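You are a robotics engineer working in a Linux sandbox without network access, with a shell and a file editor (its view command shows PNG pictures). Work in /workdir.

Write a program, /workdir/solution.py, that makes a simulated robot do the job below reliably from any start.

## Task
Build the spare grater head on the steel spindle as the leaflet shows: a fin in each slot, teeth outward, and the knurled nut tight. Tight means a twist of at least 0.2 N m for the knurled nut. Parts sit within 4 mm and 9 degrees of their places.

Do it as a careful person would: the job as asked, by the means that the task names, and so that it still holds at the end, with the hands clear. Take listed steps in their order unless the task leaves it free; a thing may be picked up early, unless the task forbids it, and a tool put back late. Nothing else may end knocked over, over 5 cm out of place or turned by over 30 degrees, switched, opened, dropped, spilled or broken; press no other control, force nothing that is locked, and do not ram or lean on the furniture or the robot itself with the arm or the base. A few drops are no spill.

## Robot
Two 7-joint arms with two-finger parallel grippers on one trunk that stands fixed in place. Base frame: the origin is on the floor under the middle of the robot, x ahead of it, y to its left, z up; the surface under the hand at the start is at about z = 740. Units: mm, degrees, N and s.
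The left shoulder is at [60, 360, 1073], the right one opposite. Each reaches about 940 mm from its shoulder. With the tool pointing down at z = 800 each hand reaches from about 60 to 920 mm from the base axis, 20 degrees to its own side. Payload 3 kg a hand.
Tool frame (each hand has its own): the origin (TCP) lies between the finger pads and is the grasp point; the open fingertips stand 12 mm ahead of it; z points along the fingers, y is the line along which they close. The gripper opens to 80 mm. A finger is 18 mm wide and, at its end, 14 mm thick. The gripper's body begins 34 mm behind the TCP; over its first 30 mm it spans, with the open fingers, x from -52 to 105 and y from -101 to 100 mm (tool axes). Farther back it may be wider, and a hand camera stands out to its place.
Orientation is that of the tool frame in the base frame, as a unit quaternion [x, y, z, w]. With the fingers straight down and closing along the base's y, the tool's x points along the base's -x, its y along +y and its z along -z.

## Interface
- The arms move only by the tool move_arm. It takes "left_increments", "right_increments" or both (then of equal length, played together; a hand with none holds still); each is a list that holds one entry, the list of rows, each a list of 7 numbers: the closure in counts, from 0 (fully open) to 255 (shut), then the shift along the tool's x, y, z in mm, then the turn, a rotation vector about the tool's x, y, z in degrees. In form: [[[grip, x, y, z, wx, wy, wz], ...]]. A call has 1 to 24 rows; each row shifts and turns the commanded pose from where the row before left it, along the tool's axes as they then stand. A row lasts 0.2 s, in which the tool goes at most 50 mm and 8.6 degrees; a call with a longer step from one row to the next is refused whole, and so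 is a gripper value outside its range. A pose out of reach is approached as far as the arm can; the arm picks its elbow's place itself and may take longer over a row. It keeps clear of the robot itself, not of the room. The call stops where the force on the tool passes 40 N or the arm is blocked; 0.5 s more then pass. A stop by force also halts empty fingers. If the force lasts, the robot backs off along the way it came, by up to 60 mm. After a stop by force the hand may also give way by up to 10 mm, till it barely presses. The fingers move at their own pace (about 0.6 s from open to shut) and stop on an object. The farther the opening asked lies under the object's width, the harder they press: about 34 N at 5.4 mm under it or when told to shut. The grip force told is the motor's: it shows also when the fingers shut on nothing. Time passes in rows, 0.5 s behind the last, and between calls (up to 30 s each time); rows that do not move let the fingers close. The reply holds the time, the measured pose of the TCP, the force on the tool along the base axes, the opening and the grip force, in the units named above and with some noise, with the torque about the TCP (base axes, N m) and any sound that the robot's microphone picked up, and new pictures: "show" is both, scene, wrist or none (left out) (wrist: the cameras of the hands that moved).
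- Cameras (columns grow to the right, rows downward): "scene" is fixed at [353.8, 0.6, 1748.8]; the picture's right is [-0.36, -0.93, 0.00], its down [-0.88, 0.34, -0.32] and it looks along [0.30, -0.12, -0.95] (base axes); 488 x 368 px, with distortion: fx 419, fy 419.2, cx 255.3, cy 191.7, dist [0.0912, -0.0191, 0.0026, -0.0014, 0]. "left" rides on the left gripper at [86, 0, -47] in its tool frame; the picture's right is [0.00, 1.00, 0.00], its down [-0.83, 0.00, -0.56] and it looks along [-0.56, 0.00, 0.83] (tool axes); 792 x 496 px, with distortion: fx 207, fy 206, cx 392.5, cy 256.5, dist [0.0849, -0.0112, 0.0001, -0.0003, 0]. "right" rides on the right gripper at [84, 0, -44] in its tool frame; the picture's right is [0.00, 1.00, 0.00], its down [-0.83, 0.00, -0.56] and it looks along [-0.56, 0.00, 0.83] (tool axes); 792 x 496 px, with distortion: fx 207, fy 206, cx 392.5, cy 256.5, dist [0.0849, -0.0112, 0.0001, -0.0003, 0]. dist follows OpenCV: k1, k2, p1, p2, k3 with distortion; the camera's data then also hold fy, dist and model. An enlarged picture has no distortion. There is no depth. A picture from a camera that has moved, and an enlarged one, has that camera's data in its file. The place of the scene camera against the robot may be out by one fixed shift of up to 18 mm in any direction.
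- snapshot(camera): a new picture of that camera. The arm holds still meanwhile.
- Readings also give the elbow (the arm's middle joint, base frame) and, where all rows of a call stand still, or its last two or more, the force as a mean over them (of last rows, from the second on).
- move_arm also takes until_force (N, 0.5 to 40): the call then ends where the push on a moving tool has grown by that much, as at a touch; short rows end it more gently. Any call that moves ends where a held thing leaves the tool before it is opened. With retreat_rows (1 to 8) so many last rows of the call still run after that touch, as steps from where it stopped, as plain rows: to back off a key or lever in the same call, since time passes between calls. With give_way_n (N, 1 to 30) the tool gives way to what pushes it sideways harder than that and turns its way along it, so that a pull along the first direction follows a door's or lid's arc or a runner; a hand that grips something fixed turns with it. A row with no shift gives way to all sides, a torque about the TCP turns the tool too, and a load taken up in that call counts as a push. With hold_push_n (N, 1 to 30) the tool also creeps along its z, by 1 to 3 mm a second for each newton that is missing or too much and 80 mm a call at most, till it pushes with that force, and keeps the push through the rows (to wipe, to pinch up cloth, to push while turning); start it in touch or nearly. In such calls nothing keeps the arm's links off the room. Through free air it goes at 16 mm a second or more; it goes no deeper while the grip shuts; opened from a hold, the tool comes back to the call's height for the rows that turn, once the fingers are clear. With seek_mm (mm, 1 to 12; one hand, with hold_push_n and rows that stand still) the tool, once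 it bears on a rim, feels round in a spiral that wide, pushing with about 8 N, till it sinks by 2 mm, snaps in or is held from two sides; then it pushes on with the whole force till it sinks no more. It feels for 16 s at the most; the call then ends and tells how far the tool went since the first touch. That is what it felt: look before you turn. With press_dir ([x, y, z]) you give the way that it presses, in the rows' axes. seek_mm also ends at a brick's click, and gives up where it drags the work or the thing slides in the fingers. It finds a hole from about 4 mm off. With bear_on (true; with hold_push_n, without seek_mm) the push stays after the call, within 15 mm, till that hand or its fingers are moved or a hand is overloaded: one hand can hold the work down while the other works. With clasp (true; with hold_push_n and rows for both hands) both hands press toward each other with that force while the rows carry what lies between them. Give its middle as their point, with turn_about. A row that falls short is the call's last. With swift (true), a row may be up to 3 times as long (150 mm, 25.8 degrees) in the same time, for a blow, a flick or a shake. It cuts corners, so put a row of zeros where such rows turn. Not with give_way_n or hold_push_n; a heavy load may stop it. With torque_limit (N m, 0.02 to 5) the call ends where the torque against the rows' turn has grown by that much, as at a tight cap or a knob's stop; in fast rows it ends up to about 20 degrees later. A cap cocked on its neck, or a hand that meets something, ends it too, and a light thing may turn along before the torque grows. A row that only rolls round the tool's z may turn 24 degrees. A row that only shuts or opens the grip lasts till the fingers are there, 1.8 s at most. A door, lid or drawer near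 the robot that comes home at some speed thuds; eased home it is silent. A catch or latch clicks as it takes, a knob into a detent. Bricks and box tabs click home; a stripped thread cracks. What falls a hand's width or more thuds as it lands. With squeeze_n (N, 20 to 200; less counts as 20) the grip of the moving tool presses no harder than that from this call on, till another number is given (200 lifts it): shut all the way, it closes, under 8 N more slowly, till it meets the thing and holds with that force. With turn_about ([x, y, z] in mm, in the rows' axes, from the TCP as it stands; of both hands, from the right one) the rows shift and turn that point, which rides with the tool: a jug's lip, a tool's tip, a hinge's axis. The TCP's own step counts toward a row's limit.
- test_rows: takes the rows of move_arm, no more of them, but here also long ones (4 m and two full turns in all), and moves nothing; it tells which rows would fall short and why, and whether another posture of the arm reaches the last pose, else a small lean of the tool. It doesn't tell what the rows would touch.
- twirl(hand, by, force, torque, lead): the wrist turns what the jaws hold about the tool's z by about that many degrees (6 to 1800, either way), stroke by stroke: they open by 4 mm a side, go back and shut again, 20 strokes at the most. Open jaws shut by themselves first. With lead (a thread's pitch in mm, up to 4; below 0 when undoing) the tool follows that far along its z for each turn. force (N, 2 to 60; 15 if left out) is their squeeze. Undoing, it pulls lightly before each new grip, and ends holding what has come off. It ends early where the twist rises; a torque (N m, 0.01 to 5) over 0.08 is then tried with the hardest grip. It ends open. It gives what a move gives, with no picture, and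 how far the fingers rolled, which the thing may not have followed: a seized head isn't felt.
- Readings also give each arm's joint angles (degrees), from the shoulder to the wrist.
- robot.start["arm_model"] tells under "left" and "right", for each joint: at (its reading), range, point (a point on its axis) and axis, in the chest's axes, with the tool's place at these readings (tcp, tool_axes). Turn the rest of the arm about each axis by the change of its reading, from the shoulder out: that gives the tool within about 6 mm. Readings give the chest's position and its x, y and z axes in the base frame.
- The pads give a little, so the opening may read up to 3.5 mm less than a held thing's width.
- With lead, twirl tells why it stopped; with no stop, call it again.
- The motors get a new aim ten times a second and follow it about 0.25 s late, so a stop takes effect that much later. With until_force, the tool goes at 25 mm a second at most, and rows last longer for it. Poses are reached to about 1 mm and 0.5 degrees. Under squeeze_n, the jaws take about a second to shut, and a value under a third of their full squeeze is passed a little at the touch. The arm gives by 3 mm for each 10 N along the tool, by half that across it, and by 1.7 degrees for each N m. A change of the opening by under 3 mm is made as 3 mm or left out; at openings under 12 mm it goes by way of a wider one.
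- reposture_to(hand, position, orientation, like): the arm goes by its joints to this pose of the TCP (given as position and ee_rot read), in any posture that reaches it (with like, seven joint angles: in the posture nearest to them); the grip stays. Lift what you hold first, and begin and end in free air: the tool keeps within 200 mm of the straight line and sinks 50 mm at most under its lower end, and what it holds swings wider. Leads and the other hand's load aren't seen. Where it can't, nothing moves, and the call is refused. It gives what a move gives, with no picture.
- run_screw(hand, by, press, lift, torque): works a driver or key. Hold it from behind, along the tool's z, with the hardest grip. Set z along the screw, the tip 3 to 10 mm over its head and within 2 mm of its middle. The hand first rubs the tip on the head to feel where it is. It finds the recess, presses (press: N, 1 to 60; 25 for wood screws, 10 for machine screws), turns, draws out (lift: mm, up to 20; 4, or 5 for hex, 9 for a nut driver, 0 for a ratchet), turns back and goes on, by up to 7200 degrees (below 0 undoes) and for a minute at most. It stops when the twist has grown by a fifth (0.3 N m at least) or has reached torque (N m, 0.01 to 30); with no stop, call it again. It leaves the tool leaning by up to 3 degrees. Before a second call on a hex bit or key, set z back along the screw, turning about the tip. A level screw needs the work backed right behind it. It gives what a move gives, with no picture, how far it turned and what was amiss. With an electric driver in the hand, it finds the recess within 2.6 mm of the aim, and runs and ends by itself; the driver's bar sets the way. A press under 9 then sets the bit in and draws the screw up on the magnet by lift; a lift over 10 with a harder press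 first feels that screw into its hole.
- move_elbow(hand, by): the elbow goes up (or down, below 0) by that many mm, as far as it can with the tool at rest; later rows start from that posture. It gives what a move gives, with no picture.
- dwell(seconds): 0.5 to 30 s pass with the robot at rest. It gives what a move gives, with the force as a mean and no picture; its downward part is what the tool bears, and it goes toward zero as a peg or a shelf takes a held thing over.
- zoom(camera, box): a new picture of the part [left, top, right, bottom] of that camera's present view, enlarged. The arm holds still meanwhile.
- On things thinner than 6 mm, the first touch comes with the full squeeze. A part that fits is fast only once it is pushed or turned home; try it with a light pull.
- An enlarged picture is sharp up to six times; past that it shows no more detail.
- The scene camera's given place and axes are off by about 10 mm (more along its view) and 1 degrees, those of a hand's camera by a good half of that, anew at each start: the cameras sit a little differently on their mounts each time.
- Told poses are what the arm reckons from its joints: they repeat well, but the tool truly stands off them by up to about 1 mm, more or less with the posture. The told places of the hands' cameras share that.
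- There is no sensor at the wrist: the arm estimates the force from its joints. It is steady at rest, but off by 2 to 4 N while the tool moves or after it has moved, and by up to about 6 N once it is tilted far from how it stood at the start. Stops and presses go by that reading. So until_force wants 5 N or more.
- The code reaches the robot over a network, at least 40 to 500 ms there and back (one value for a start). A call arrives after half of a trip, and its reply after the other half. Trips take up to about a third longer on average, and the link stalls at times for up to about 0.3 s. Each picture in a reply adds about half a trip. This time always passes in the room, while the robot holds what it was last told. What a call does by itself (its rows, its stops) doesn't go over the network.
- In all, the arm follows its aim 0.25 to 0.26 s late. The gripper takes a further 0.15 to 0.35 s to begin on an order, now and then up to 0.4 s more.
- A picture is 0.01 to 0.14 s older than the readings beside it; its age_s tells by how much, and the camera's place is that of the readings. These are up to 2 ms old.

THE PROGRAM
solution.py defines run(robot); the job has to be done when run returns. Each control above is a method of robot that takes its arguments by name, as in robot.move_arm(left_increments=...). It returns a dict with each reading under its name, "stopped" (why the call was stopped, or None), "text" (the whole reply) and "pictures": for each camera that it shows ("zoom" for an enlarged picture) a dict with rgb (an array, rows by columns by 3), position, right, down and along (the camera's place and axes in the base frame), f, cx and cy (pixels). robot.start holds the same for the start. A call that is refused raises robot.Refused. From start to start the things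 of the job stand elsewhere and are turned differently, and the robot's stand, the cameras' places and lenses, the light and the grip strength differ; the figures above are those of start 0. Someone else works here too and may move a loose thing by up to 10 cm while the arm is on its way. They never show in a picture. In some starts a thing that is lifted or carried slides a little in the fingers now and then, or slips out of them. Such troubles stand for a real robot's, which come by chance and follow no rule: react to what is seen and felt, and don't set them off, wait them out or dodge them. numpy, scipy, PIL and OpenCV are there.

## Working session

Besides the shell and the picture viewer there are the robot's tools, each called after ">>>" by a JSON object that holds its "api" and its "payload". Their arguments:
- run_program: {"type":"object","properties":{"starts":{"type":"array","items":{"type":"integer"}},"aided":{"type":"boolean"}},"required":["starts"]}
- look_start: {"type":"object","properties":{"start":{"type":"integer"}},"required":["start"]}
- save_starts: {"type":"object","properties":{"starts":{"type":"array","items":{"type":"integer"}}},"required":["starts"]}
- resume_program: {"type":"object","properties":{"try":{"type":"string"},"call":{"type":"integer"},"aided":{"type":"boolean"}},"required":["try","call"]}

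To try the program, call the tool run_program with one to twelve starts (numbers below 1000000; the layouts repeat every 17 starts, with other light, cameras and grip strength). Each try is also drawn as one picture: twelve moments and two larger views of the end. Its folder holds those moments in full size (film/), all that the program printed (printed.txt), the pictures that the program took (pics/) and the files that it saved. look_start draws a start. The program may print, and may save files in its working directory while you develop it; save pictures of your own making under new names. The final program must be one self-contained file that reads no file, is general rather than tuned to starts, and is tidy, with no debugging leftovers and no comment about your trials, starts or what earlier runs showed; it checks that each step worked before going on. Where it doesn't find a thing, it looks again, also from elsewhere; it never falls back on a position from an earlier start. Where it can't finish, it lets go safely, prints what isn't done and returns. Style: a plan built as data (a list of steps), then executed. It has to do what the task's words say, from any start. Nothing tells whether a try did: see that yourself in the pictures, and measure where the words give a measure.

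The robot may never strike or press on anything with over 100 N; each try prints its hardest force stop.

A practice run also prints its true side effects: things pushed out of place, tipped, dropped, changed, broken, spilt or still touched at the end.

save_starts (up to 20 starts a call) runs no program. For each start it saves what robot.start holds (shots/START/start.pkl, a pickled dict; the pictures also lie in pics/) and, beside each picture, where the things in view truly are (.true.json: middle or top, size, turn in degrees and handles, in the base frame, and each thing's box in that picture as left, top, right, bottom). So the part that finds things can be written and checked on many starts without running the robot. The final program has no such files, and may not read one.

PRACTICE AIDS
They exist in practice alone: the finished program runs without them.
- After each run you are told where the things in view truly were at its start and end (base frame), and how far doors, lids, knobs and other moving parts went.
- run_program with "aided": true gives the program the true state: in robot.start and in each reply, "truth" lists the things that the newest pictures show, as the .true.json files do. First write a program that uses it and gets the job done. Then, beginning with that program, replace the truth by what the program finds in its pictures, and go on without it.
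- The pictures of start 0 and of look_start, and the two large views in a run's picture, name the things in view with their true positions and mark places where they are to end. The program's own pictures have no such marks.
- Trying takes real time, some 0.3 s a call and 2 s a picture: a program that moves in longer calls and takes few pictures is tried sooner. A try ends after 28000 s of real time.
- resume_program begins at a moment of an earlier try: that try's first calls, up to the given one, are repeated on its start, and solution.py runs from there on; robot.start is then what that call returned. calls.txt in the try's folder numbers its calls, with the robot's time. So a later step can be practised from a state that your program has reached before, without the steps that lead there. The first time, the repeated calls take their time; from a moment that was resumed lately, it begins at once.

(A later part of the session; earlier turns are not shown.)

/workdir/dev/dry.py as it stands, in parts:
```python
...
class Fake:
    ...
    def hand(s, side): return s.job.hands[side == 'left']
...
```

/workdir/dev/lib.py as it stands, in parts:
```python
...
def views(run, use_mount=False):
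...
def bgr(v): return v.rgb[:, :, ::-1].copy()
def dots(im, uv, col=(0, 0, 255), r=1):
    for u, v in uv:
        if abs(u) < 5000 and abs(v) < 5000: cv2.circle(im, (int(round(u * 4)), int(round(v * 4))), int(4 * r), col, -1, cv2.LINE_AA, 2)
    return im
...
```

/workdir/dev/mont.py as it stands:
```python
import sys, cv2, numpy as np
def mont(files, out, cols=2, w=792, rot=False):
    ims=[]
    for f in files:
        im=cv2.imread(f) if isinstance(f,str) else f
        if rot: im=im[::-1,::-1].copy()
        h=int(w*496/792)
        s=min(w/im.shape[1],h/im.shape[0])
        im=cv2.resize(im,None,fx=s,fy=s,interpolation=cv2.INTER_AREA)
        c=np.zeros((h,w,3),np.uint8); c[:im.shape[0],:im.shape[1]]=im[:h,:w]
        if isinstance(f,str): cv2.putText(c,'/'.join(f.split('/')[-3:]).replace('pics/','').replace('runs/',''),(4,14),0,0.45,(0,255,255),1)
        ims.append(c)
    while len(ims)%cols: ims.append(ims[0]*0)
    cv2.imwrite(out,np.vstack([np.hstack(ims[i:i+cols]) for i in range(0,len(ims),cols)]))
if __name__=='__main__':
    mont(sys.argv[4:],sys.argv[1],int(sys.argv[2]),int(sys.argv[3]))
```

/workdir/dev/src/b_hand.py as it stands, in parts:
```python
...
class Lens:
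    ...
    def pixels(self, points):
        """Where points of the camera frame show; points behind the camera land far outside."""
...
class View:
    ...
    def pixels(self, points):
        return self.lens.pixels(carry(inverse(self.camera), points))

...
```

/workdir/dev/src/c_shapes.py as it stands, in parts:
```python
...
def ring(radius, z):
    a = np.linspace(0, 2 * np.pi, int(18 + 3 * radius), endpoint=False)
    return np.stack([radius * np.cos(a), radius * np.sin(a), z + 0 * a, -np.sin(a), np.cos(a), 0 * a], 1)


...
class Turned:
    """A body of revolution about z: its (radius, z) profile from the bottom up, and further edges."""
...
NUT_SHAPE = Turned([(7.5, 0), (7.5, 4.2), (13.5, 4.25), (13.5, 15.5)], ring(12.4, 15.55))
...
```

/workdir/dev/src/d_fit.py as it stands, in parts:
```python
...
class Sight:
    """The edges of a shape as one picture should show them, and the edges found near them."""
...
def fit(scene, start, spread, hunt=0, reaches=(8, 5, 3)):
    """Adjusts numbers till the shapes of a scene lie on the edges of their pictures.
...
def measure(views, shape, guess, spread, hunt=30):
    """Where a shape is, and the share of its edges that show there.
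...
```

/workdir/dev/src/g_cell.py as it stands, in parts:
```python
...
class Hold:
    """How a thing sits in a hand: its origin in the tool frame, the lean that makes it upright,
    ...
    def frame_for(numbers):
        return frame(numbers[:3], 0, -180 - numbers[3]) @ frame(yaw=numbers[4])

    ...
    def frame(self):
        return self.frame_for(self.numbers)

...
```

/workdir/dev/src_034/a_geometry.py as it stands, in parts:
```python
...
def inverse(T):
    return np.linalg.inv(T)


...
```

```bash
cd /workdir; cat dev/src/j_fins.py; cat dev/rec.py dev/x_head.py dev/x_parts.py dev/lib.py dev/ed.py
```

```text
# ---------------------------------------------------------------- the fins

def lying_fin(middle, yaw, roll, pitch=0.0):
    """A fin with its length along a yaw; at a roll of 0 or 180 it lies flat."""
    return frame(middle, yaw, 90 + pitch) @ frame(yaw=90 + roll) @ frame(-FIN_MIDDLE)


class FinWork(Handling):
    # the tool's yaw less the fin's, and its lean
    GRIPS = ((180, 0), (180, 3), (0, 0), (180, 6), (180, 9), (0, -3), (0, -6), (0, -9), (180, -6))
    OFFSETS = sorted(product(np.arange(-3, 5) * 1.3 + 0.4, (-0.8, 0, 0.8)), key=lambda o: abs(o[0]) + 4 * abs(o[1]))
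    LIES = ((0, 0, 0.8), (0, 0, 14.8), (90, 0, 13), (0, 20, 8), (0, -20, 8), (30, 0, 8), (-30, 0, 8))    # roll, pitch, height
    # a point of the fin, the tool's yaw less that of the fin's length, and the width; only the first allows a hand-over
    PINCHES = ((12.9, 21, 0, 25.8), (12.9, 28, 180, 25.8), (3, 28, 90, 56), (3, 28, -90, 56))
    MEETING = (470.0, 0, 1000)

    @staticmethod
    def fin_ways(hand, place, grip, lifts, opening, **more):
        """The fingers on the outer top of a fin that stands upright."""
        turn, lean = grip
        point = carry(place, (21.5, 0, 41 + abs(lean) / 2))
        for yaw in hand.yaws(point, 360, yaw_of(place) + turn):
            yield Way(hand, [np.r_[point + [0, 0, lift], yaw, lean] for lift in lifts], finger_points(opening, 0), **more)

    def holder_ways(self, hand, grip):
        places = {fin: self.bench.place_of('holder') @ HOLDER_SLOTS[fin] for fin in self.bench.fins}
        return [way for fin, place in places.items() for way in self.fin_ways(
            hand, place, grip, (75, 25, 0), 14, thing=fin, rank=1000 * self.bench.balks[fin] - hand.outward * place[1, 3])]

    def take_fin(self, angle):
        """Takes a fin from the holder so that it can go into this slot of the hub.  Gives no hand if that fin is gone."""
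        heights, slot = self.bench.heights(['fins']), self.bench.hub @ frame(yaw=angle) @ FIN_IN_HUB
        ways = [way for hand in self.hands for rank, grip in enumerate(self.GRIPS)
                if any(self.clearance(way, heights) for way in self.holder_ways(hand, grip))
                for way in self.fin_ways(hand, slot, grip, (50, 0), 8, rank=rank + (hand.side == 'left') / 2, thing=grip)]
        for way in ways:
            way.rank += 1000 * max(0, way.strain - 0.993)
        way = self.choose(ways, self.bench.heights(['spindle']), 'the slot')
        hand, grip = way.hand, way.thing
        way = self.choose(self.holder_ways(hand, grip), heights, 'a fin')
        holder, fin = self.bench.place_of('holder'), way.thing
        hand.jaws(14)
        views = self.look_along(way, carry(holder @ HOLDER_SLOTS[fin], lattice((-22, -35, -4), (36, 35, 58), 200)))
        for view in views: keep('find fin', view, guess=holder, fin=fin)  #DEV
        holder, share = measure(views, Holder(fin), holder, [4, 4, 0.7, 0, 0, 1.5], hunt=50)
        place, fin_share = measure(views, Fin(11), holder @ HOLDER_SLOTS[fin], [0.4, 0.4, 0.2, 0, 0, 0.3], hunt=0)
        log('fin', fin, holder[:3, 3], yaw_of(holder), share, (inverse(holder @ HOLDER_SLOTS[fin]) @ place)[:3, 3], fin_share)  #DEV
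        if fin_share < 0.35 and fin in self.bench.lifted:
            self.bench.fins.remove(fin)
            return None
        self.bench.balks[fin] += 1
        if share < 0.35:
            raise Trouble('the fin holder is not where it was')
        self.bench.places['holder'] = holder
        hand.settle(next(self.fin_ways(hand, place, grip, (23,), 14)).poses[0])
        if not hand.sink(23, shift=4):
            raise Trouble('the fingers met something on their way to a fin')
        self.bench.lifted.add(fin)
        self.shut_on(hand, Hold.of(fin, hand.tool, place, FIN_BULK), 1.5, 0.9)
        self.bench.balks[fin] = 0
        hand.rise(14, shift=5)
        return hand

    @staticmethod
    def over_slot(hand, slot, lift, offset=(0, 0)):
        """The pose that has the held fin so far above its place in a slot."""
        yaw = min(hand.yaws(slot[:3, 3], 360, yaw_of(slot) - hand.hold.numbers[4]), default=None)
        if yaw is None:
            raise NoWay('the wrist does not turn far enough for the slot')
        return hand.hold.pose(carry(slot, (*offset, lift)), yaw)

    def plant_fin(self, hand, base, shape, slot, region):
        """Puts the held fin into a slot of the hub or of the holder.  Gives the frame of that base as it was seen."""
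        hold = hand.hold
        views = self.look_along(Way(hand, [self.over_slot(hand, base @ slot, lift) for lift in (50, 20)], None), region)
        for view in views: keep('base for fin', view, guess=base, slot=slot, hold=hold.numbers)  #DEV
        base, share = measure(views, shape, base, [1.5, 1.5, 0.7, 0, 0, 2], hunt=30)
        log('base', base[:3, 3], yaw_of(base), share)  #DEV
        lift = 17
        for offset in self.OFFSETS:
            hand.settle(self.over_slot(hand, base @ slot, lift, offset), hold.numbers[:3])
            hand.sink(lift + 1, shift=1.5)
            depth = (inverse(base @ slot) @ hand.tool @ hold.frame)[2, 3]
            log('down', np.array(offset), (inverse(base @ slot) @ hand.tool @ hold.frame)[:3, 3], bool(hand.reading['stopped']), hand.reading[hand.side + '_wrist_force'])  #DEV
            if depth < 7:
                hand.release(8)
                hand.rise(25, shift=10)
                return base
            lift = max(depth, 10) + 2
            hand.rise(lift - depth)
        raise Trouble('the fin does not go into its slot')

    def insert_fin(self, angle):
        hand = self.busy_hand()
        while not hand or hand.hold.thing not in self.bench.fins:
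            if hand or not self.bench.fins:
                self.return_fin(hand)
            hand = self.take_fin(angle)
        fin, hub = hand.hold.thing, self.bench.hub
        self.bench.hub = self.plant_fin(hand, hub, HUB_SHAPE, frame(yaw=angle) @ FIN_IN_HUB, around(hub, 29, 15))
        self.bench.fins.remove(fin)

    def is_filled(self, angle):
        """Sees whether a fin stands in a slot: from above it shows its grey rim on the blue hub, or a dark face."""
        view = self.look_down(44, 100)
        keep('seat fin', view, guess=self.bench.hub, angle=angle)  #DEV
        along, across = np.meshgrid(np.arange(18, 23.1, 0.5), np.arange(-7, 7.1, 0.25), indexing='ij')
        rgb = colours_at(view, carry(self.bench.hub @ frame(yaw=angle), np.dstack([along, across, np.full(along.shape, 14)])))
        blueness, light = np.diff(chroma(rgb))[..., 0], rgb[..., 1]
        rim = np.median(blueness.min(1)) < 0.5 * np.median(blueness)
        face = np.median(np.mean(light < 0.7 * np.percentile(light, 85), axis=1)) > 0.35
        log('seat fin', rim, face)  #DEV
        if not (rim or face):
            return False
        self.bench.filled.append(angle)
        return True

    # ------------------------------------------------------------ a fin that was dropped

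    def fin_near(self, point):
        """The frame of a fin that lies or stands near a point of the table, if there is one."""
        guesses = [lying_fin(point + [0, 0, height], yaw, face + roll, pitch)
                   for roll, pitch, height in self.LIES for face in (0, 180) for yaw in range(0, 360, 8)]
        place, share = best_of(self.look_at(point), Fin(0), guesses)
        log('stray', point, carry(place, FIN_MIDDLE), bearing(place[:3, 2]), 'tilt', np.degrees(np.arccos(abs(place[2, 1]))), share)  #DEV
        return place if share > 0.6 else None

    def find_strays(self):
        """Looks for all fins that are neither in the holder nor in the hub."""
        bench = self.bench
        self.survey()
        for point in bench.news([bench.place_of('holder')[:3, 3], *self.losses()])[:6]:
            with suppress(Trouble):
                place = self.fin_near(point)
                if place is not None and all(np.linalg.norm(place - known) > 8 for known in bench.strays):
                    bench.strays.append(place)
            if len(bench.strays) + len(bench.filled) == len(SLOT_ANGLES):
                break
        if not bench.strays:
            raise Trouble('a fin is not to be seen')
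        bench.map_clutter()

    def pinch_ways(self, place, pinches):
        return [self.pinch_way(hand, carry(place, (u, 0, v)) - [0, 0, 1], yaw, width, rank)
                for rank, (u, v, turn, width) in enumerate(pinches) for hand in self.hands
                for yaw in hand.yaws(place[:3, 3], 360, bearing(place[:3, 2]) + turn)]

    def pinch_room(self, place, heights):
        """The room for the pinch that allows a hand-over."""
        return max((self.clearance(way, heights) for way in self.pinch_ways(place, self.PINCHES[:1])), default=0)

    def draw_out(self, place):
        """Drags a fin so that it ends flat and in the open.  Gives the point where it should be then.

        One that stands is tipped over sideways; one that leans is drawn by its low end, so that its prop stays.
        """
        heights, middle, bulk = self.bench.heights(), carry(place, FIN_MIDDLE), carry(place, FIN_BULK)
        stands, below = abs(place[2, 1]) < 0.7, np.r_[middle[:2], self.bench.table]

        def merit(shift):
            sideways = abs(place[:3, 1] @ shift) / np.linalg.norm(shift)
            return 5 * self.pinch_room(lying_fin(below + shift, bearing(place[:3, 2]), 0), heights) + 100 * stands * sideways

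        shift = self.drag(np.r_[middle[:2], bulk[:, 2].max()] if stands else low_side(bulk) + [0, 0, 3], bulk, merit)
        return below + (15 * shift / np.linalg.norm(shift) if stands else shift)

    def lift_flat_fin(self, place):
        """Pinches a flat fin for a hand-over.  Where there is no room for that, lays it in the open and gives that point."""
        heights = self.bench.heights()
        plan = self.choose(self.pinch_ways(place, self.PINCHES), heights, 'the dropped fin')
        place = lying_fin(carry(place, FIN_MIDDLE), bearing(place[:3, 2]), 180 * (place[2, 1] < 0))
        plan.hand.jaws(plan.thing + 8)
        views = self.look_along(plan, around(frame(carry(place, FIN_MIDDLE)), 36, 0))
        for view in views: keep('flat fin', view, guess=place)  #DEV
        place, share = measure(views, Fin(0), place, [3, 3, 3, 0, 3, 0])
        log('flat fin', carry(place, FIN_MIDDLE), bearing(place[:3, 2]), share, 'pinch', plan.rank)  #DEV
        way = next((way for way in self.pinch_ways(place, self.PINCHES) if way.hand is plan.hand and way.rank == plan.rank), None)
        if share < 0.4 or not way:
            raise Trouble('the dropped fin is not where it was')
        if not way.rank:
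            return self.pinch(way, 'fin', place, FIN_BULK)
        under = frame(carry(place, FIN_MIDDLE) - [0, 0, 1], bearing(place[:3, 2]))
        self.pinch(way, 'flat fin', under, carry(inverse(under) @ place, FIN_BULK))
        return self.set_down(way.hand, lambda there: self.pinch_room(there @ inverse(under) @ place, heights) >= 10)[:3, 3]

    def pinch_stray(self, place):
        for _ in range(5):
            try:
                if abs(place[2, 1]) < 0.98:
                    raise NoWay('the dropped fin does not lie flat')
                point = self.lift_flat_fin(place)
            except NoWay:
                if self.busy_hand():
                    raise
                point = self.draw_out(place)
            if self.busy_hand():
                return self.busy_hand()
            place = self.fin_near(point)
            if place is None:
                break
        raise Trouble('the dropped fin did not come to lie in the open')

    def hand_over(self, giver):
        """The hand that has a fin by its edges holds it upright, and the other takes it by its faces from above."""
        taker, level = self.other(giver), np.array([*self.MEETING, -90 * giver.outward, 0])
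        self.travel(giver, level)
        taker.jaws(24)
        try:
            giver.go(level - [0, 0, 0, 0, 90])
            place = giver.tool @ giver.hold.frame
            view = giver.zoom(around(place, 30, 58))
            keep('offered', view, guess=place)  #DEV
            guess = place  #DEV
            place, share = measure([view], Fin(0), place, [1, 0.5, 3, 3, 3, 1], hunt=40)
            log('offered', (inverse(guess) @ place)[:3].ravel(), share, giver.joints)  #DEV
            if share < 0.35:
                giver.lose()
                raise Trouble('the fin is no longer in the fingertips')
            views, yaw = [], wrap(yaw_of(place), 180)
            for aside, lift in ((45, 75), (45, 35), (0, 35)):
                taker.go(np.r_[carry(place, (21.5, 0, 46 + lift)) + [0, aside * taker.outward, 0], yaw, 0])
                if lift < 50:
                    views.append(taker.zoom(around(place, 30, 60, 25)))
                    keep('taking', views[-1], guess=place)  #DEV
            guess = place  #DEV
            place, share = measure(views, Fin(33), place, [1.5, 1.5, 1.5, 1, 1, 1])
            log('taking', (inverse(guess) @ place)[:3].ravel(), share)  #DEV
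            taker.jaws(12)
            taker.settle(np.r_[carry(place, (21.5, 0, 46)) + [0, 0, 26], wrap(yaw_of(place), 180), 0], within=0.4)
            if not taker.sink(26, shift=3):
                raise Trouble('the fingers met something on their way to the fin')
            self.shut_on(taker, Hold.of('fin', taker.tool, place, FIN_BULK), 1.5, 0.9)
            giver.release(44)
            giver.go(giver.pose + [0, 25 * giver.outward, 0, 0, 0])
        finally:
            for hand, pose in ((taker, raised(taker.pose, self.WAITING[taker.side][2] - taker.pose[2])), (taker, self.WAITING[taker.side]), (giver, level)):
                hand.resync()
                hand.go(pose)
        return taker

    def return_fin(self, hand=None):
        """Brings a fin that was dropped back into the holder."""
        if hand and hand.hold.thing == 'flat fin':
            self.set_down(hand)
        if not self.busy_hand():
            self.find_strays()
            hand = self.pinch_stray(self.bench.strays.pop(0))
        if abs(hand.hold.numbers[3]) > 45:
            hand = self.hand_over(hand)
        holder, ways = self.bench.place_of('holder'), []
        empty = [fin for fin in range(len(HOLDER_SLOTS)) if fin not in self.bench.fins]
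        for fin in empty:
            slot = holder @ HOLDER_SLOTS[fin]
            with suppress(NoWay):
                ways.append(Way(hand, [self.over_slot(hand, slot, lift) for lift in (50, 14)],
                                np.vstack([finger_points(8, 0), hand.hold.points]), abs(slot[1, 3]), fin))
        fin = self.choose(ways, self.bench.heights(), 'the fin holder').thing
        shape = Holder(open_slots=[other for other in empty if other != fin])
        region = carry(holder @ HOLDER_SLOTS[fin], lattice((-22, -48, 0), (36, 48, 10), 200))
        self.bench.places['holder'] = self.plant_fin(hand, holder, shape, HOLDER_SLOTS[fin], region)
        self.bench.fins.append(fin)
        self.bench.lifted.add(fin)




# ---- dev only: records every view and a log
import pickle, traceback, time
np.set_printoptions(precision=2, suppress=True, linewidth=250)
REC, LOG, TRUTH = [], [], [None]
def log(*a):
    LOG.append(' '.join('%.2f' % x if isinstance(x, float) else str(x).replace('\n', ' / ') for x in a))
def keep(tag, v, **kw):
    ok, buf = cv2.imencode('.png', v.rgb)
    L = v.lens
    REC.append(dict(tag=tag, side=v.hand.side, png=buf, tool=v.tool, opening=v.opening, told_mount=v.hand.told_mount, mount=v.hand.mount,
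                    f=L.focal, c=L.centre, dist=L.distortion, line=len(LOG), truth=TRUTH[0], **kw))
    return v
class Spy:
    def __init__(s, r): s.r = r; s.n = 0
    def __getattr__(s, k):
        a = getattr(s.r, k)
        if k in ('start', 'Refused'): return a
        def f(**kw):
            o = a(**kw); s.n += 1
            if k in ('zoom', 'snapshot'): TRUTH[0] = o.get('truth')
            tail = o.get('text', '').split('chest axes')[-1][50:]
            odd = {q: o[q] for q in o if 'sound' in q and o[q]}
            if k == 'move_arm' and ((o.get('stopped') and 'until_force' not in kw) or odd): log('!! call', s.n, o.get('stopped'), odd, tail[:300])
            return o
        return f
_run = run
def run(robot):
    try: _run(Spy(robot))
    except Exception: log('CRASH', traceback.format_exc()); print(traceback.format_exc()[-600:])
    finally:
        log('cpu', time.process_time())
        pickle.dump(REC, open('rec.pkl', 'wb')); open('log.txt', 'w').write('\n'.join(LOG) + '\n')

class Resumed:
    def __init__(s, r, st):
        s.r = r; base = pickle.load(open(f'/workdir/shots/{st}/start.pkl', 'rb'))
        s.start = {**base, **{k: v for k, v in r.start.items() if k != 'pictures'}, 'pictures': {}}
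    def __getattr__(s, k): return getattr(s.r, k)
def resumed_job(robot, st, run):
    job = Job(Resumed(robot, st))
    for r in pickle.load(open(f'/workdir/runs/{run}/rec.pkl', 'rb')):
        job.hands[r['side'] == 'left'].mount = r['mount']
    return job
def true_fins(robot, cam):
    return [t for t in robot.snapshot(camera=cam)['truth'] if t['name'] == 'toothed fin']
def nearest_fin(robot, hand, p):
    t = min(true_fins(robot, hand.side), key=lambda t: np.linalg.norm(np.subtract(t['centre'], p)))
    return t['centre'], t['yaw'], t['tilt'], t['foot_top_z']
def _run(robot):
    st = 11 if any(abs(t['centre'][0] - 685) < 1 for t in robot.snapshot(camera='scene')['truth'] if t['name'] == 'steel spindle') else 10
    job = resumed_job(robot, st, f'033_start{st}'); b = job.bench
    for h in job.hands: job.park(h); h.posture = list(h.joints)
    job.survey(); b.first_oddity *= 0
    job.find_spindle()
    def washer(job):
        job.retrying = True; job.put_on(WASHER)
    def force(action):
        def f(job, part): job.retrying = True; action(job, part)
        return f
    for step in (Step('nut', force(Job.make_room), None, (NUT,)), Step('plate', force(Job.put_on), Job.is_on, (PLATE,)),
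                 Step('hub', force(Job.put_on), Job.is_on, (HUB,)), Step('washer', washer)):
        log('==', step.name); job.TRIES = 3; job.carry_out(step)
    job.withdraw()
import sys, pickle, glob, numpy as np, cv2, importlib.util, os
sys.path.insert(0, '/workdir/dev')
from mont import mont
np.set_printoptions(precision=2, suppress=True, linewidth=170)
def load_src():
    g = {}
    for f in sorted(glob.glob('/workdir/dev/src/*.py')):
        exec(compile(open(f).read(), f, 'exec'), g)
    return g
import types
_m = types.ModuleType('sol'); sys.modules['sol'] = _m
for _f in sorted(glob.glob('/workdir/dev/src/*.py')):
    exec(compile(open(_f).read(), _f, 'exec'), _m.__dict__)
S = _m; _m.log = lambda *a: None
globals().update({k: v for k, v in _m.__dict__.items() if not k.startswith('__')})
class FakeHand:
    pass
def views(run, use_mount=False):
    REC = pickle.load(open(f'{run}/rec.pkl', 'rb')); hands = {}; out = []; T = None
    for r in REC:
        if 'png' not in r:
            if r['tag'] == 'truth': T = r['T']
            continue
        if r['side'] not in hands:
            h = hands[r['side']] = FakeHand(); h.side = r['side']; h.told_mount = r['told_mount']; h.mount = r['told_mount']
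        h = hands[r['side']]; h.opening = r['opening']
        if use_mount: h.mount = r['mount']
        C = r['tool'] @ h.told_mount
        pic = dict(rgb=cv2.imdecode(r['png'], 1), position=C[:3, 3], right=C[:3, 0], down=C[:3, 1], along=C[:3, 2], f=r['f'][0], fy=r['f'][1], cx=r['c'][0], cy=r['c'][1], dist=r['dist'])
        v = S.View(h, pic); v.tag = r['tag']; v.rec = r; out.append(v)
    return out, hands, T
def bgr(v): return v.rgb[:, :, ::-1].copy()
def dots(im, uv, col=(0, 0, 255), r=1):
    for u, v in uv:
        if abs(u) < 5000 and abs(v) < 5000: cv2.circle(im, (int(round(u * 4)), int(round(v * 4))), int(4 * r), col, -1, cv2.LINE_AA, 2)
    return im
def label(im, t):
    im = np.ascontiguousarray(im); cv2.putText(im, t, (4, 22), 0, 0.75, (0, 255, 255), 2); return im
class FakeRobot:
    Refused = RuntimeError
    def __init__(s, st): s.start = pickle.load(open(f'/workdir/shots/{st % 17}/start.pkl', 'rb'))
    def test_rows(s, **k): return {'text': 'every row is in reach'}
def offline(run, which=-1):
    """A Job with the bench as a recorded survey shows it."""
    st = int(run.split('start')[-1]); V, H, _ = views(run, True)
    job = S.Job(FakeRobot(st)); job.park = lambda h: None
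    for h in job.hands:
        if h.side in H: h.mount = H[h.side].mount
    sv = [v for v in V if v.tag == 'survey']; n = len(sv) // 4; which %= n
    job.bench.read(sv[4 * which:4 * which + 4])
    return job, V
def hmap(h, lo=740, hi=1000):
    return cv2.applyColorMap(np.clip((h[::-1, ::-1] - lo) / (hi - lo) * 255, 0, 255).astype(np.uint8), cv2.COLORMAP_TURBO)
def sub(p,a,b,n=1):
    s=open('/workdir/dev/src/'+p).read(); assert s.count(a)==n,(p,a,s.count(a)); open('/workdir/dev/src/'+p,'w').write(s.replace(a,b))
def between(p,a,z,b):
    s=open('/workdir/dev/src/'+p).read(); assert s.count(a)==1,(p,a,s.count(a)); i=s.index(a); j=s.index(z,i) if z else len(s)
    open('/workdir/dev/src/'+p,'w').write(s[:i]+b+s[j:])
```

```bash
cd /workdir; ls runs | tail -12; cut -c1-220 runs/036*/log.txt | grep -v '^at\|settle\|elbow' | head -70; cat dev/pics.py
```

```text
030_start7
031_start7
032_start10
032_start11
033_start10
033_start11
034_start26
034_start27
034_start28
034_start34
035_start26
036_start11
  peaks pine [0.9]
  peaks pine [0.78, 0.54, 0.49]
  peaks walnut [0.77]
  peaks white [0.95, 0.59, 0.42]
  peaks gold [0.84, 0.29, 0.21]
  peaks blue [0.85, 0.45, 0.39]
  peaks blue [0.56, 0.5, 0.36]
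  peaks red [0.62]
  peaks gold [0.98, 0.46, 0.45]
survey {'holder': [574.0, -168.0, 740.0, -168.0], 'stand': [684.0, -44.0, 740.0, -0.0], 'rest': [592.0, 112.0, 740.0, 26.0], 'drain disc': [722.0, 236.0, 740.0, -0.0], 'brass plate': [574.0, 158.0, 758.0, -0.0], 'slotted
chose a view of the spindle's stand right [580.39  38.01 966.87 -38.12   0.  ] clear 16 of 4 strain 0.80
chose a view of the spindle's stand right [ 507.11 -133.03  979.87   26.88   -8.  ] clear 16 of 4 strain 0.76
chose a view of the spindle's stand right [ 687.78 -176.08  966.87   91.88    0.  ] clear 16 of 4 strain 0.80
chose a view of the spindle's stand right [651.57 -67.65 966.87  36.88   0.  ] clear 16 of 4 strain 0.81
stand right [ -0.84  -0.     0.46   0.04   0.04  -0.11 685.6  -44.88 739.1    0.05] 0.86 4
chose a view of the spindle's stand left [707.54  87.95 963.15 -97.9    0.  ] clear 16 of 4 strain 0.87
chose a view of the spindle's stand left [519.51  66.72 975.83 -32.9   -8.  ] clear 16 of 4 strain 0.76
chose a view of the spindle's stand left [558.92 -90.45 963.15  21.27   0.  ] clear 16 of 3 strain 0.83
chose a view of the spindle's stand left [647.73 -25.1  963.15 -22.9    0.  ] clear 16 of 4 strain 0.87
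stand left [  0.8   -1.74   0.27  -0.14  -0.2    0.13 684.   -44.58 738.8    0.05] 0.85 4
== nut
  peaks gold [0.98, 0.46, 0.45]
  news [[684.0, 8.0, 0.45], [686.0, -98.0, 0.47], [646.0, -140.0, 0.26], [828.0, -78.0, 1.0], [826.0, -86.0, 1.0], [828.0, -80.0, 1.0]]
chose a view of the table right [ 695.61 -241.61  849.05    0.      0.  ] clear 16 of 96 strain 0.78
locate knurled nut [ 656. -278.  740.] [(array([ 657.08, -278.68,  748.51]), 2, 0.58), (array([ 656.99, -278.7 ,  752.41]), 177, 0.85)]
chose the knurled nut right [ 658.73 -277.49  761.78  215.    -25.  ] clear 6 of 199 strain 1.00
found knurled nut [ 657.66 -277.38  760.41] -1.28 0.39
TROUBLE nut: the knurled nut is not where it was.
recover right [ 658.9  -278.    796.6   214.71  -25.29] 41.10 False
recover left [ 466.6   369.7  1098.9     0.11   -0.57] 79.80 False
  peaks pine [0.9]
  peaks walnut [0.78]
  peaks white [0.94, 0.57, 0.42]
  peaks gold [0.83, 0.29, 0.27]
  peaks blue [0.85, 0.44, 0.35]
  peaks blue [0.56, 0.52, 0.33]
  peaks red [0.66]
  peaks gold [0.96, 0.46, 0.45]
survey {'stand': [684.0, -44.6, 738.8, 0.1], 'holder': [574.0, -170.0, 738.8, -168.0], 'rest': [592.0, 112.0, 738.8, 26.0], 'drain disc': [722.0, 238.0, 738.8, -0.0], 'brass plate': [574.0, 160.0, 756.8, -0.0], 'slotted 
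  peaks gold [0.96, 0.46, 0.45]
  news [[684.0, 8.0, 0.48], [684.0, -98.0, 0.41], [648.0, -140.0, 0.22], [824.0, -86.0, 1.0], [824.0, -88.0, 1.0], [824.0, -90.0, 1.0]]
chose a view of the table right [ 604.68 -263.89  849.05  120.      0.  ] clear 16 of 96 strain 0.79
locate knurled nut [ 656.  -280.   738.8] [(array([ 656.25, -276.54,  749.49]), 24, 0.42), (array([ 656.76, -277.24,  753.57]), 155, 0.48)]
chose a view of the table right [634.33 -12.64 849.05 160.     0.  ] clear 10 of 124 strain 0.89
locate knurled nut [684.    8.  738.8] [(array([683.47,   4.51, 735.05]), 28, 0.0), (array([686.54,   6.94, 738.35]), 151, 0.0)]
chose a view of the table right [ 644.39 -134.39  849.05  180.      0.  ] clear 10 of 71 strain 0.79
locate knurled nut [684.  -98.  738.8] [(array([685.32, -96.71, 744.38]), 15, 0.0), (array([685.7 , -96.8 , 750.56]), 164, 0.0)]
chose a view of the table right [ 608.39 -176.39  849.05  180.      0.  ] clear 16 of 86 strain 0.77
locate knurled nut [ 648.  -140.   738.8] [(array([ 638.97, -124.2 ,  757.02]), 23, 0.0), (array([ 640.15, -125.27,  760.81]), 156, 0.0)]
chose a view of the table right [583.04 108.67 849.05 220.     0.  ] clear 16 of 126 strain 0.87
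locate knurled nut [590. 162.   0.] [(array([568.27, 163.76, 753.83]), 35, 0.16), (array([570.1 , 161.98, 757.25]), 144, 0.17)]
chose a view of the table right [553.04  96.67 849.05 220.     0.  ] clear 16 of 140 strain 0.84
locate knurled nut [560. 150.   0.] [(array([539.62, 147.87, 761.64]), 66, 0.0), (array([541.87, 143.51, 764.31]), 113, 0.0)]
TROUBLE nut: the knurled nut is not to be seen.
recover right [552.9   97.2  849.6  219.88  -0.03] 80.10 False
recover left [ 471.3   368.9  1100.8     0.11    0.23] 79.80 False
  peaks pine [0.9]
  peaks walnut [0.76]
  peaks white [0.95, 0.62, 0.43]
  peaks gold [0.82, 0.29, 0.27]
  peaks blue [0.85, 0.44, 0.4]
  peaks blue [0.57, 0.54, 0.51]
  peaks red [0.62]
  peaks gold [0.98, 0.46, 0.45]
survey {'stand': [684.0, -44.6, 738.8, 0.1], 'holder': [574.0, -170.0, 738.8, -168.0], 'rest': [592.0, 112.0, 738.8, 26.0], 'drain disc': [722.0, 238.0, 738.8, -0.0], 'brass plate': [574.0, 160.0, 756.8, -0.0], 'slotted 
  peaks gold [0.98, 0.46, 0.45]
  news [[682.0, 8.0, 0.4], [686.0, -98.0, 0.44], [644.0, -142.0, 0.28], [828.0, -78.0, 1.0], [828.0, -80.0, 1.0], [828.0, -82.0, 1.0]]
chose a view of the table right [ 604.68 -263.89  849.05  120.      0.  ] clear 16 of 96 strain 0.79
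locate knurled nut [ 656.  -280.   738.8] [(array([ 655.94, -276.61,  748.93]), 23, 0.39), (array([ 656.51, -277.2 ,  752.92]), 156, 0.46)]
chose a view of the table right [632.33 -12.64 849.05 160.     0.  ] clear 6 of 125 strain 0.89
from lib import *
V,H,T=views(sys.argv[1],True)
ims=[label(bgr(v),v.tag+' '+v.hand.side[0]) for v in V if v.tag.startswith(tuple(sys.argv[2].split(',')))]
sl=slice(*[int(a) if a else None for a in (sys.argv[5] if len(sys.argv)>5 else ':').split(':')])
print(len(ims)); mont(ims[sl],'tmp/m.png',int(sys.argv[3]),int(sys.argv[4]))
```

```bash
cd /workdir; export OMP_NUM_THREADS=1; cat > dev/t28.py <<'E'
from lib import *
V,H,T=views('runs/036_start11',True)
la=[v for v in V if v.tag=='look at']; fn=[v for v in V if v.tag=='find knurled nut']
print([t for t in fn[0].rec['truth'] if 'nut' in t['name']])
V2,H2,_=views('runs/034_start27',True)
f2=[v for v in V2 if v.tag in('find knurled nut','hold knurled nut')]
ims=[]
for v in la[:4]:
    c=v.pixels(np.array([[657,-278,748.]]))[0].astype(int); im=bgr(v)[max(0,c[1]-70):c[1]+70,max(0,c[0]-112):c[0]+112]; ims.append(cv2.resize(im,(792,496),interpolation=cv2.INTER_CUBIC))
ims+=[bgr(v) for v in fn[:2]]+[bgr(v) for v in f2[-3:]]
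mont(ims,'tmp/m.png',3,620)
E
python3 dev/t28.py
```

```text
[{'name': 'knurled nut', 'centre': [657.0, -278.0, 750.0], 'size': [27.0, 27.0, 20.0], 'yaw': 51.0, 'tilt': 180, 'foot_top_z': [740.0, 760.0]}]
```

View /workdir/tmp/m.png

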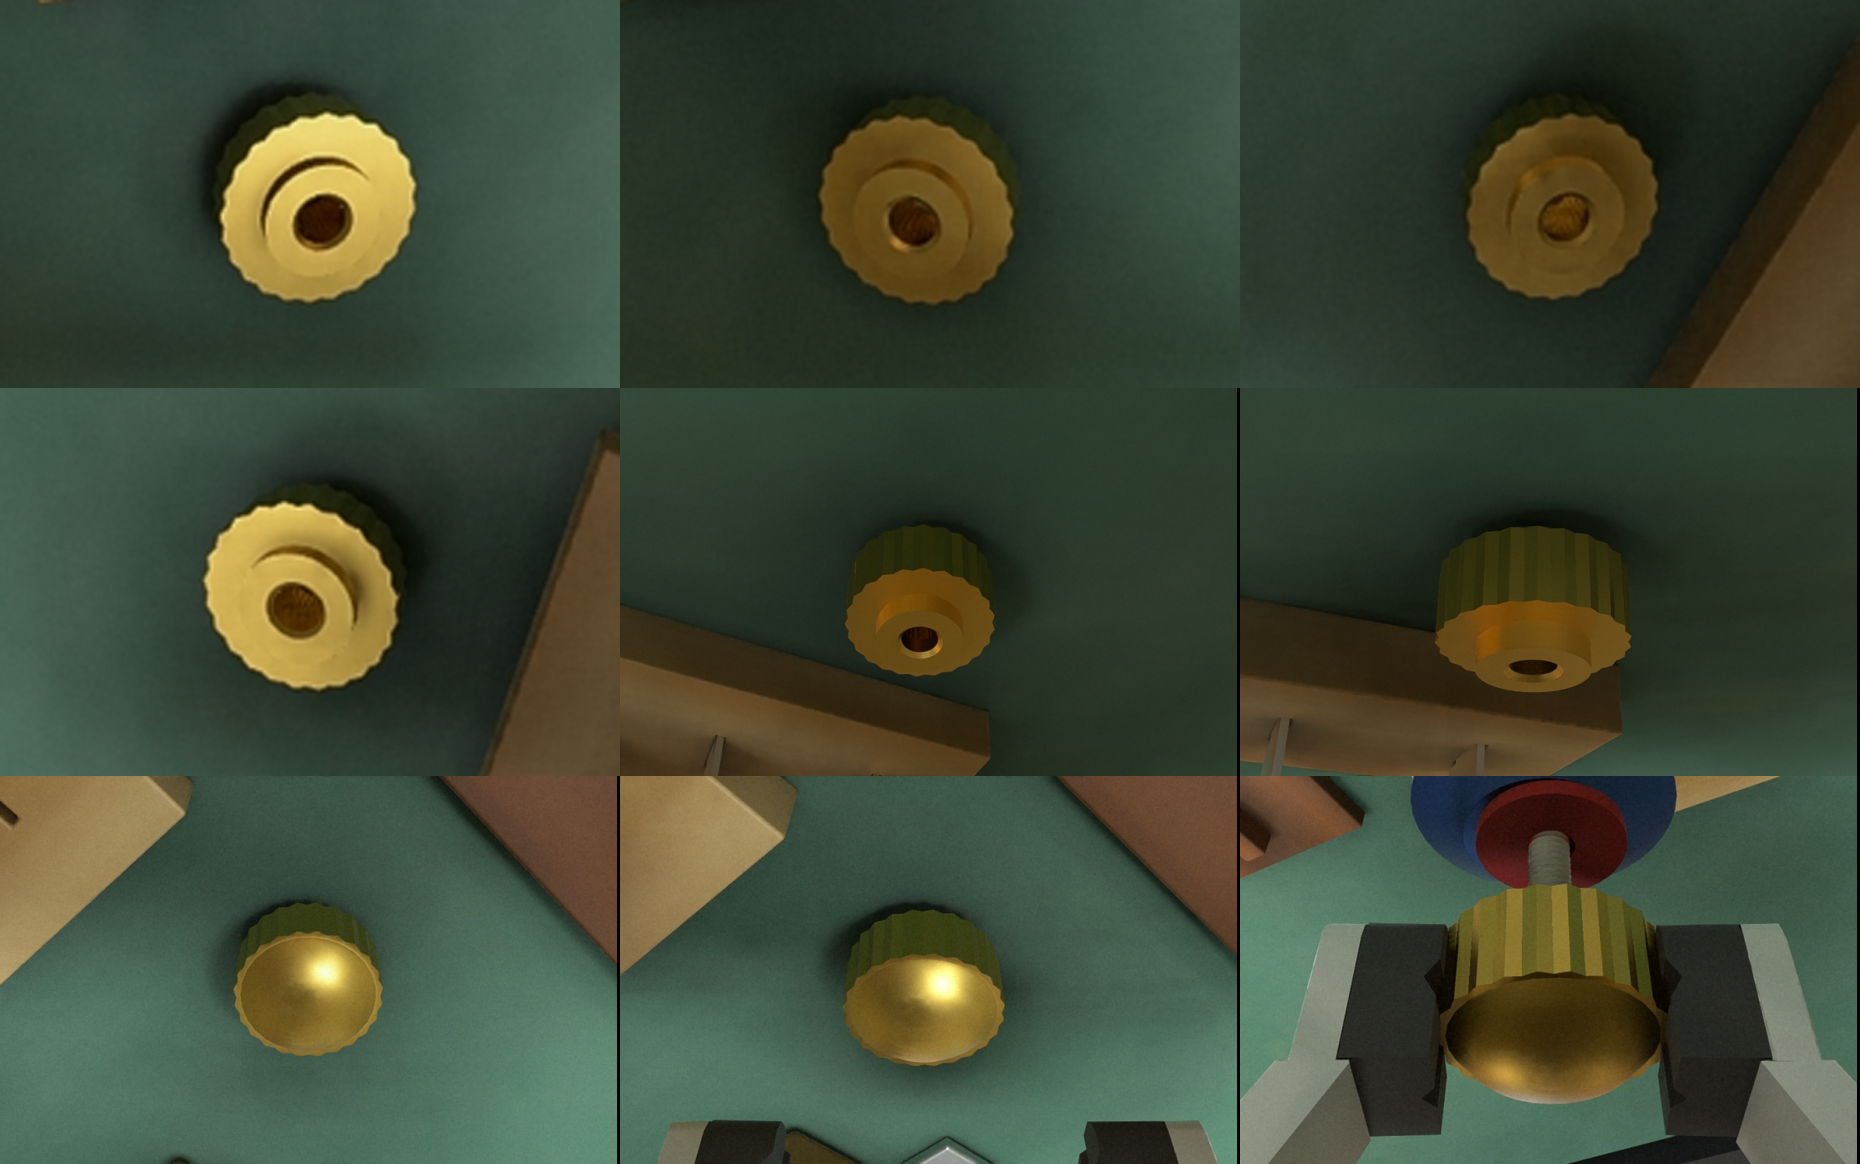

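```bash
cd /workdir; export OMP_NUM_THREADS=1; cat > dev/t29.py <<'E'
from lib import *
V,H,T=views('runs/036_start11',True)
la=[v for v in V if v.tag=='look at']; fn=[v for v in V if v.tag=='find knurled nut'][:2]
g=frame((657.3,-277.5,759),0,180)
best=[]
for rb in (7.5,8,8.3):
  for zb in (3.6,4,4.4):
    for zt in (15,15.5,16):
      sh=Turned([(rb,0),(rb,zb),(13.5,zb+.05),(13.5,zt)],ring(3.7,0),ring(12.4,zt+.05))
      p,s=measure(fn,sh,g,[2,2,2,3,3,0],hunt=20)
      best.append((s,rb,zb,zt,p[:3,3],p[:3,2]))
for b in sorted(best,key=lambda b:-b[0])[:6]: print(b)
s,rb,zb,zt,*_=max(best,key=lambda b:b[0])
ims=[]
for bore in (3,3.3,3.6,3.9):
    sh=Turned([(rb,0),(rb,zb),(13.5,zb+.05),(13.5,zt)],ring(bore,0),ring(12.4,zt+.05))
    p,s=measure(fn,sh,g,[2,2,2,3,3,0],hunt=20); print(bore,s, measure(la[:2],sh,g,[2,2,2,3,3,0],hunt=20)[1],measure(la[2:4],sh,g,[2,2,2,3,3,0],hunt=20)[1])
sh=Turned([(rb,0),(rb,zb),(13.5,zb+.05),(13.5,zt)],ring(3.6,0),ring(12.4,zt+.05))
p,s=measure(fn,sh,g,[2,2,2,3,3,0],hunt=20)
for v in fn:
    st=Sight(v,sh,inverse(v.camera)@p); ims.append(dots(cv2.convertScaleAbs(bgr(v),alpha=2),st.pixels)[130:430,220:570])
mont(ims,'tmp/m.png',2,700)
E
python3 dev/t29.py
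```

```text
(np.float64(0.71), 8, 4, 15, array([ 657.87, -277.62,  760.02]), array([ 0.,  0., -1.]))
(np.float64(0.625), 8, 4, 15.5, array([ 657.39, -277.97,  759.78]), array([-0., -0., -1.]))
(np.float64(0.5860215053763441), 8.3, 4, 15, array([ 657.81, -277.57,  760.05]), array([ 0.01,  0.01, -1.  ]))
(np.float64(0.57), 8, 4, 16, array([ 657.63, -277.79,  759.89]), array([-0., -0., -1.]))
(np.float64(0.5585106382978723), 8.3, 3.6, 15, array([ 657.48, -277.85,  759.61]), array([-0.,  0., -1.]))
(np.float64(0.5478723404255319), 8, 3.6, 15, array([ 657.8 , -277.7 ,  759.86]), array([-0.01, -0.  , -1.  ]))
3 0.7373737373737373 0.7783505154639175 0.6615384615384615
3.3 0.7424242424242424 0.8358974358974359 0.6855670103092784
3.6 0.7085427135678392 0.8979591836734694 0.7846153846153846
3.9 0.79 0.8367346938775511 0.7959183673469388
```

View /workdir/tmp/m.png

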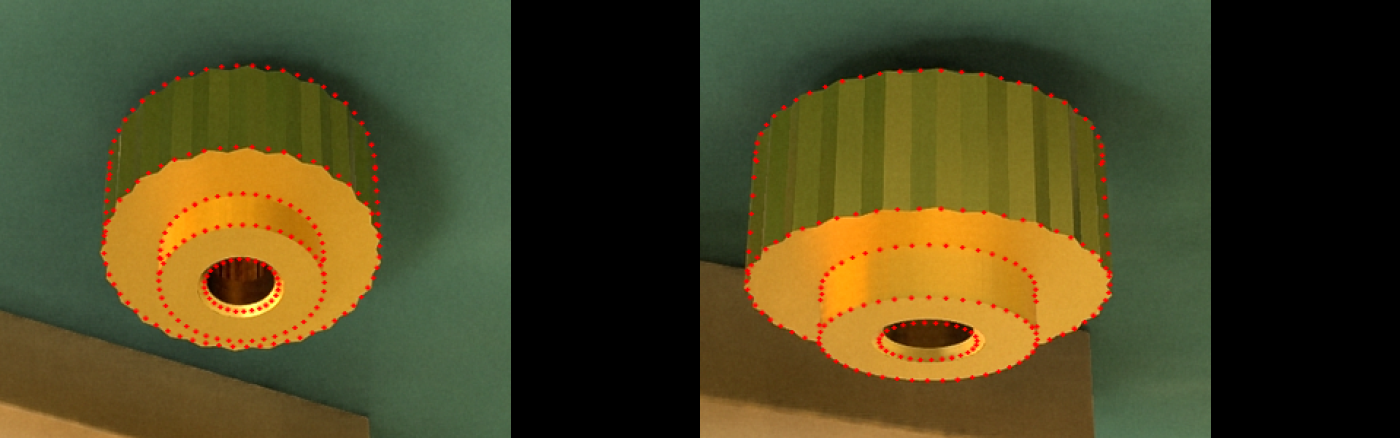

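```bash
cd /workdir; export OMP_NUM_THREADS=1; for r in runs/034_* runs/028_* runs/027_*; do [ -f $r/log.txt ] && awk '/== screw/{f=1} f&&/^(hold|down|seat|found)/' $r/log.txt | cut -c1-110| tr '\n' '|' | sed 's/  */ /g'; echo; done | head -30; cat > dev/t30.py <<'E'
from lib import *
new=Turned([(8,0),(8,4),(13.5,4.05),(13.5,15)],ring(4,0),ring(12.4,15.05))
for run in sorted(glob.glob('runs/034_*')):
    V,H,T=views(run,True)
    fn=[v for v in V if v.tag=='find knurled nut'][-2:]
    for sh in (NUT_SHAPE,new):
        p,_=measure(fn,sh,fn[0].rec['guess'],[8,8,2,0,0,0],90); p,s=measure(fn,sh,p,[2,2,2,0,0,2],0)
        v=[v for v in V if v.tag=='hold knurled nut'][-1]
        n,s2=fit(lambda n:[(v,sh,inverse(v.hand.mount)@Hold.frame_for(n))],v.rec['hold'],[2,.1,1.5,4,3],hunt=40)
        w=[v for v in V if v.tag=='seat knurled nut'][-1]
        q,_=measure([w],sh,w.rec['guess'],[1,1,3,0,0,0],30); q,s3=measure([w],sh,q,[2,2,2,0,0,2],0)
        print(run[-2:],p[:3,3],round(s,2),n,round(s2,2),(q-w.rec['guess'])[:3,3],round(s3,2))
E
python3 dev/t30.py
```

```text
found knurled nut [464.44 90.41 739.99] 0.00 0.76|hold [ 0.33 0.01 -0.3 0.35 0.02] 0.65 25.90|down [ 0. 0. -0.] [-0.18 0.11] 155.06 True [-0.2, -0.7, 1.1]|seat knurled nut [-0.34 -0.92 0.4 ] 0.07 0.88|
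found knurled nut [578.32 53.99 740.08] -0.00 0.79|hold [-0.67 0.06 -0.11 0.83 -0.02] 0.59 25.60|down [ 0. 0. -0.] [-0.36 -0.02] 154.61 False [-0.1, -0.2, -0.9]|seat knurled nut [-1.26 0.24 0.93] 0.21 0.86|
found knurled nut [ 652.52 -440.1 740.77] 0.00 0.74|hold [-1.01 -0.06 -0.7 1.38 -0.07] 0.49 25.70|down [ 0. 0. -0.] [0.51 0.31] 155.45 True [-0.2, -1.3, 1.4]|seat knurled nut [-0.2 -1.08 2.71] 0.10 0.84|
found knurled nut [ 820.76 -290.48 740.94] -0.00 0.80|hold [-0.62 0.01 -0.21 1.56 0.02] 0.57 25.70|down [ 0. 0. -0.] [0.31 0.1 ] 155.08 False [-1.3, 0.6, 2.9]|seat knurled nut [1. 0.84 1.02] 0.07 0.82|

found knurled nut [ 738.13 -234.23 741.05] 0.00 0.79|hold [-1.2 -0.07 0.03 0.17 -0.07] 0.70 25.40|down [ 0. 0. -0.] [0.21 0.09] 154.72 False [1.4, -0.6, 2.4]|



found knurled nut [ 421.55 -329.34 741.14] -0.00 0.78|hold [-0.32 0.03 -0.29 1.28 -0. ] 0.59 25.70|down [ 0. 0. -0.] [0.51 0.73] 156.12 False [-0.2, 0.8, 5.8]|down [ 0.7 0. -0. ] [0.21 0.53] 155.92 True [0.7, 1.5, -0.3]|down [ 0.35 0.61 -0. ] [0.51 0.23] 155.82 True [0.0, 0.7, 0.5]|down [-0.35 0.61 -0. ] [0.21 0.9 ] 155.72 False [0.1, -0.3, 5.5]|down [-0.7 0. -0. ] [-0.29 0.33] 155.82 True [0.0, 0.0, 0.0]|down [-0.35 -0.61 -0. ] [-0.26 -0.23] 157.72 True [-0.4, 0.0, -0.2]|down [ 0.35 -0.61 -0. ] [ 0.11 -0.32] 156.12 True [0.2, 0.7, 0.7]|down [ 1.4 0. -0. ] [1.81 0.48] 159.02 True [0.3, 1.3, 0.4]|down [ 1.21 0.7 -0. ] [1.11 0.78] 156.02 False [-0.7, 0.5, 5.5]|down [ 0.7 1.21 -0. ] [0.58 1.33] 155.82 True [0.6, -0.9, 0.9]|down [ 0. 1.4 -0. ] [0.58 1.53] 156.12 True [-0.4, -0.4, 1.3]|down [-0.7 1.21 -0. ] [-0.35 1.63] 155.92 True [0.3, 0.6, 1.3]|down [-1.21 0.7 -0. ] [-0.62 0.83] 155.82 True [-0.5, -0.5, 1.0]|down [-1.4 0. -0. ] [-1.22 0.36] 156.22 True [0.1, 0.0, -0.2]|down [-1.21 -0.7 -0. ] [-0.42 -0.14] 155.82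 True [0.2, 1.0, -0.2]|down [-0.7 -1.21 -0. ] [-0.25 -0.77] 158.12 True [-0.3, -0.3, 0.5]|down [-0. -1.4 -0. ] [ 0.78 -1.07] 158.82 True [-0.1, 0.6, 1.7]|down [ 0.7 -1.21 -0. ] [ 0.68 -0.77] 158.92 True [0.0, 0.8, 0.1]|down [ 1.21 -0.7 -0. ] [ 1.48 -0.17] 158.82 True [0.1, 0.3, 0.2]|hold [0.06 0.07 0.12 0.91 0. ] 0.56 25.70|down [ 0. 0. -0.] [0.17 0.53] 155.06 False [-0.5, 0.1, 5.2]|seat knurled nut [ 0.43 -1.33 1.85] 0.02 0.86|

26 [464.44  90.41 739.99] 0.76 [   0.65   -0.02   15.81    0.38 -164.81] 0.65 [-0.34 -0.92  0.4 ] 0.88
26 [464.56  90.38 740.57] 0.8 [   1.14   -0.04   15.18    0.02 -164.82] 0.68 [-0.34 -0.92  0.9 ] 0.88
27 [578.32  53.99 740.08] 0.79 [-1.24 -0.01 15.71  1.05 45.01] 0.59 [-1.26  0.24  0.93] 0.86
27 [578.19  54.11 740.72] 0.81 [-0.71  0.01 15.08  0.57 45.29] 0.69 [-1.26  0.24  1.43] 0.86
28 [ 652.52 -440.1   740.77] 0.74 [-0.23 -0.08 14.13  1.06 89.76] 0.49 [-0.2  -1.08  2.71] 0.84
28 [ 652.52 -439.97  741.37] 0.77 [ 0.43 -0.1  13.32  1.03 89.85] 0.54 [-0.2  -1.08  3.21] 0.84
34 [ 820.76 -290.48  740.94] 0.8 [-0.55 -0.   14.75  1.58 19.71] 0.57 [1.   0.84 1.02] 0.82
34 [ 820.65 -290.45  741.54] 0.84 [ 0.15  0.02 13.89  1.32 19.72] 0.59 [1.   0.84 1.52] 0.82
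```

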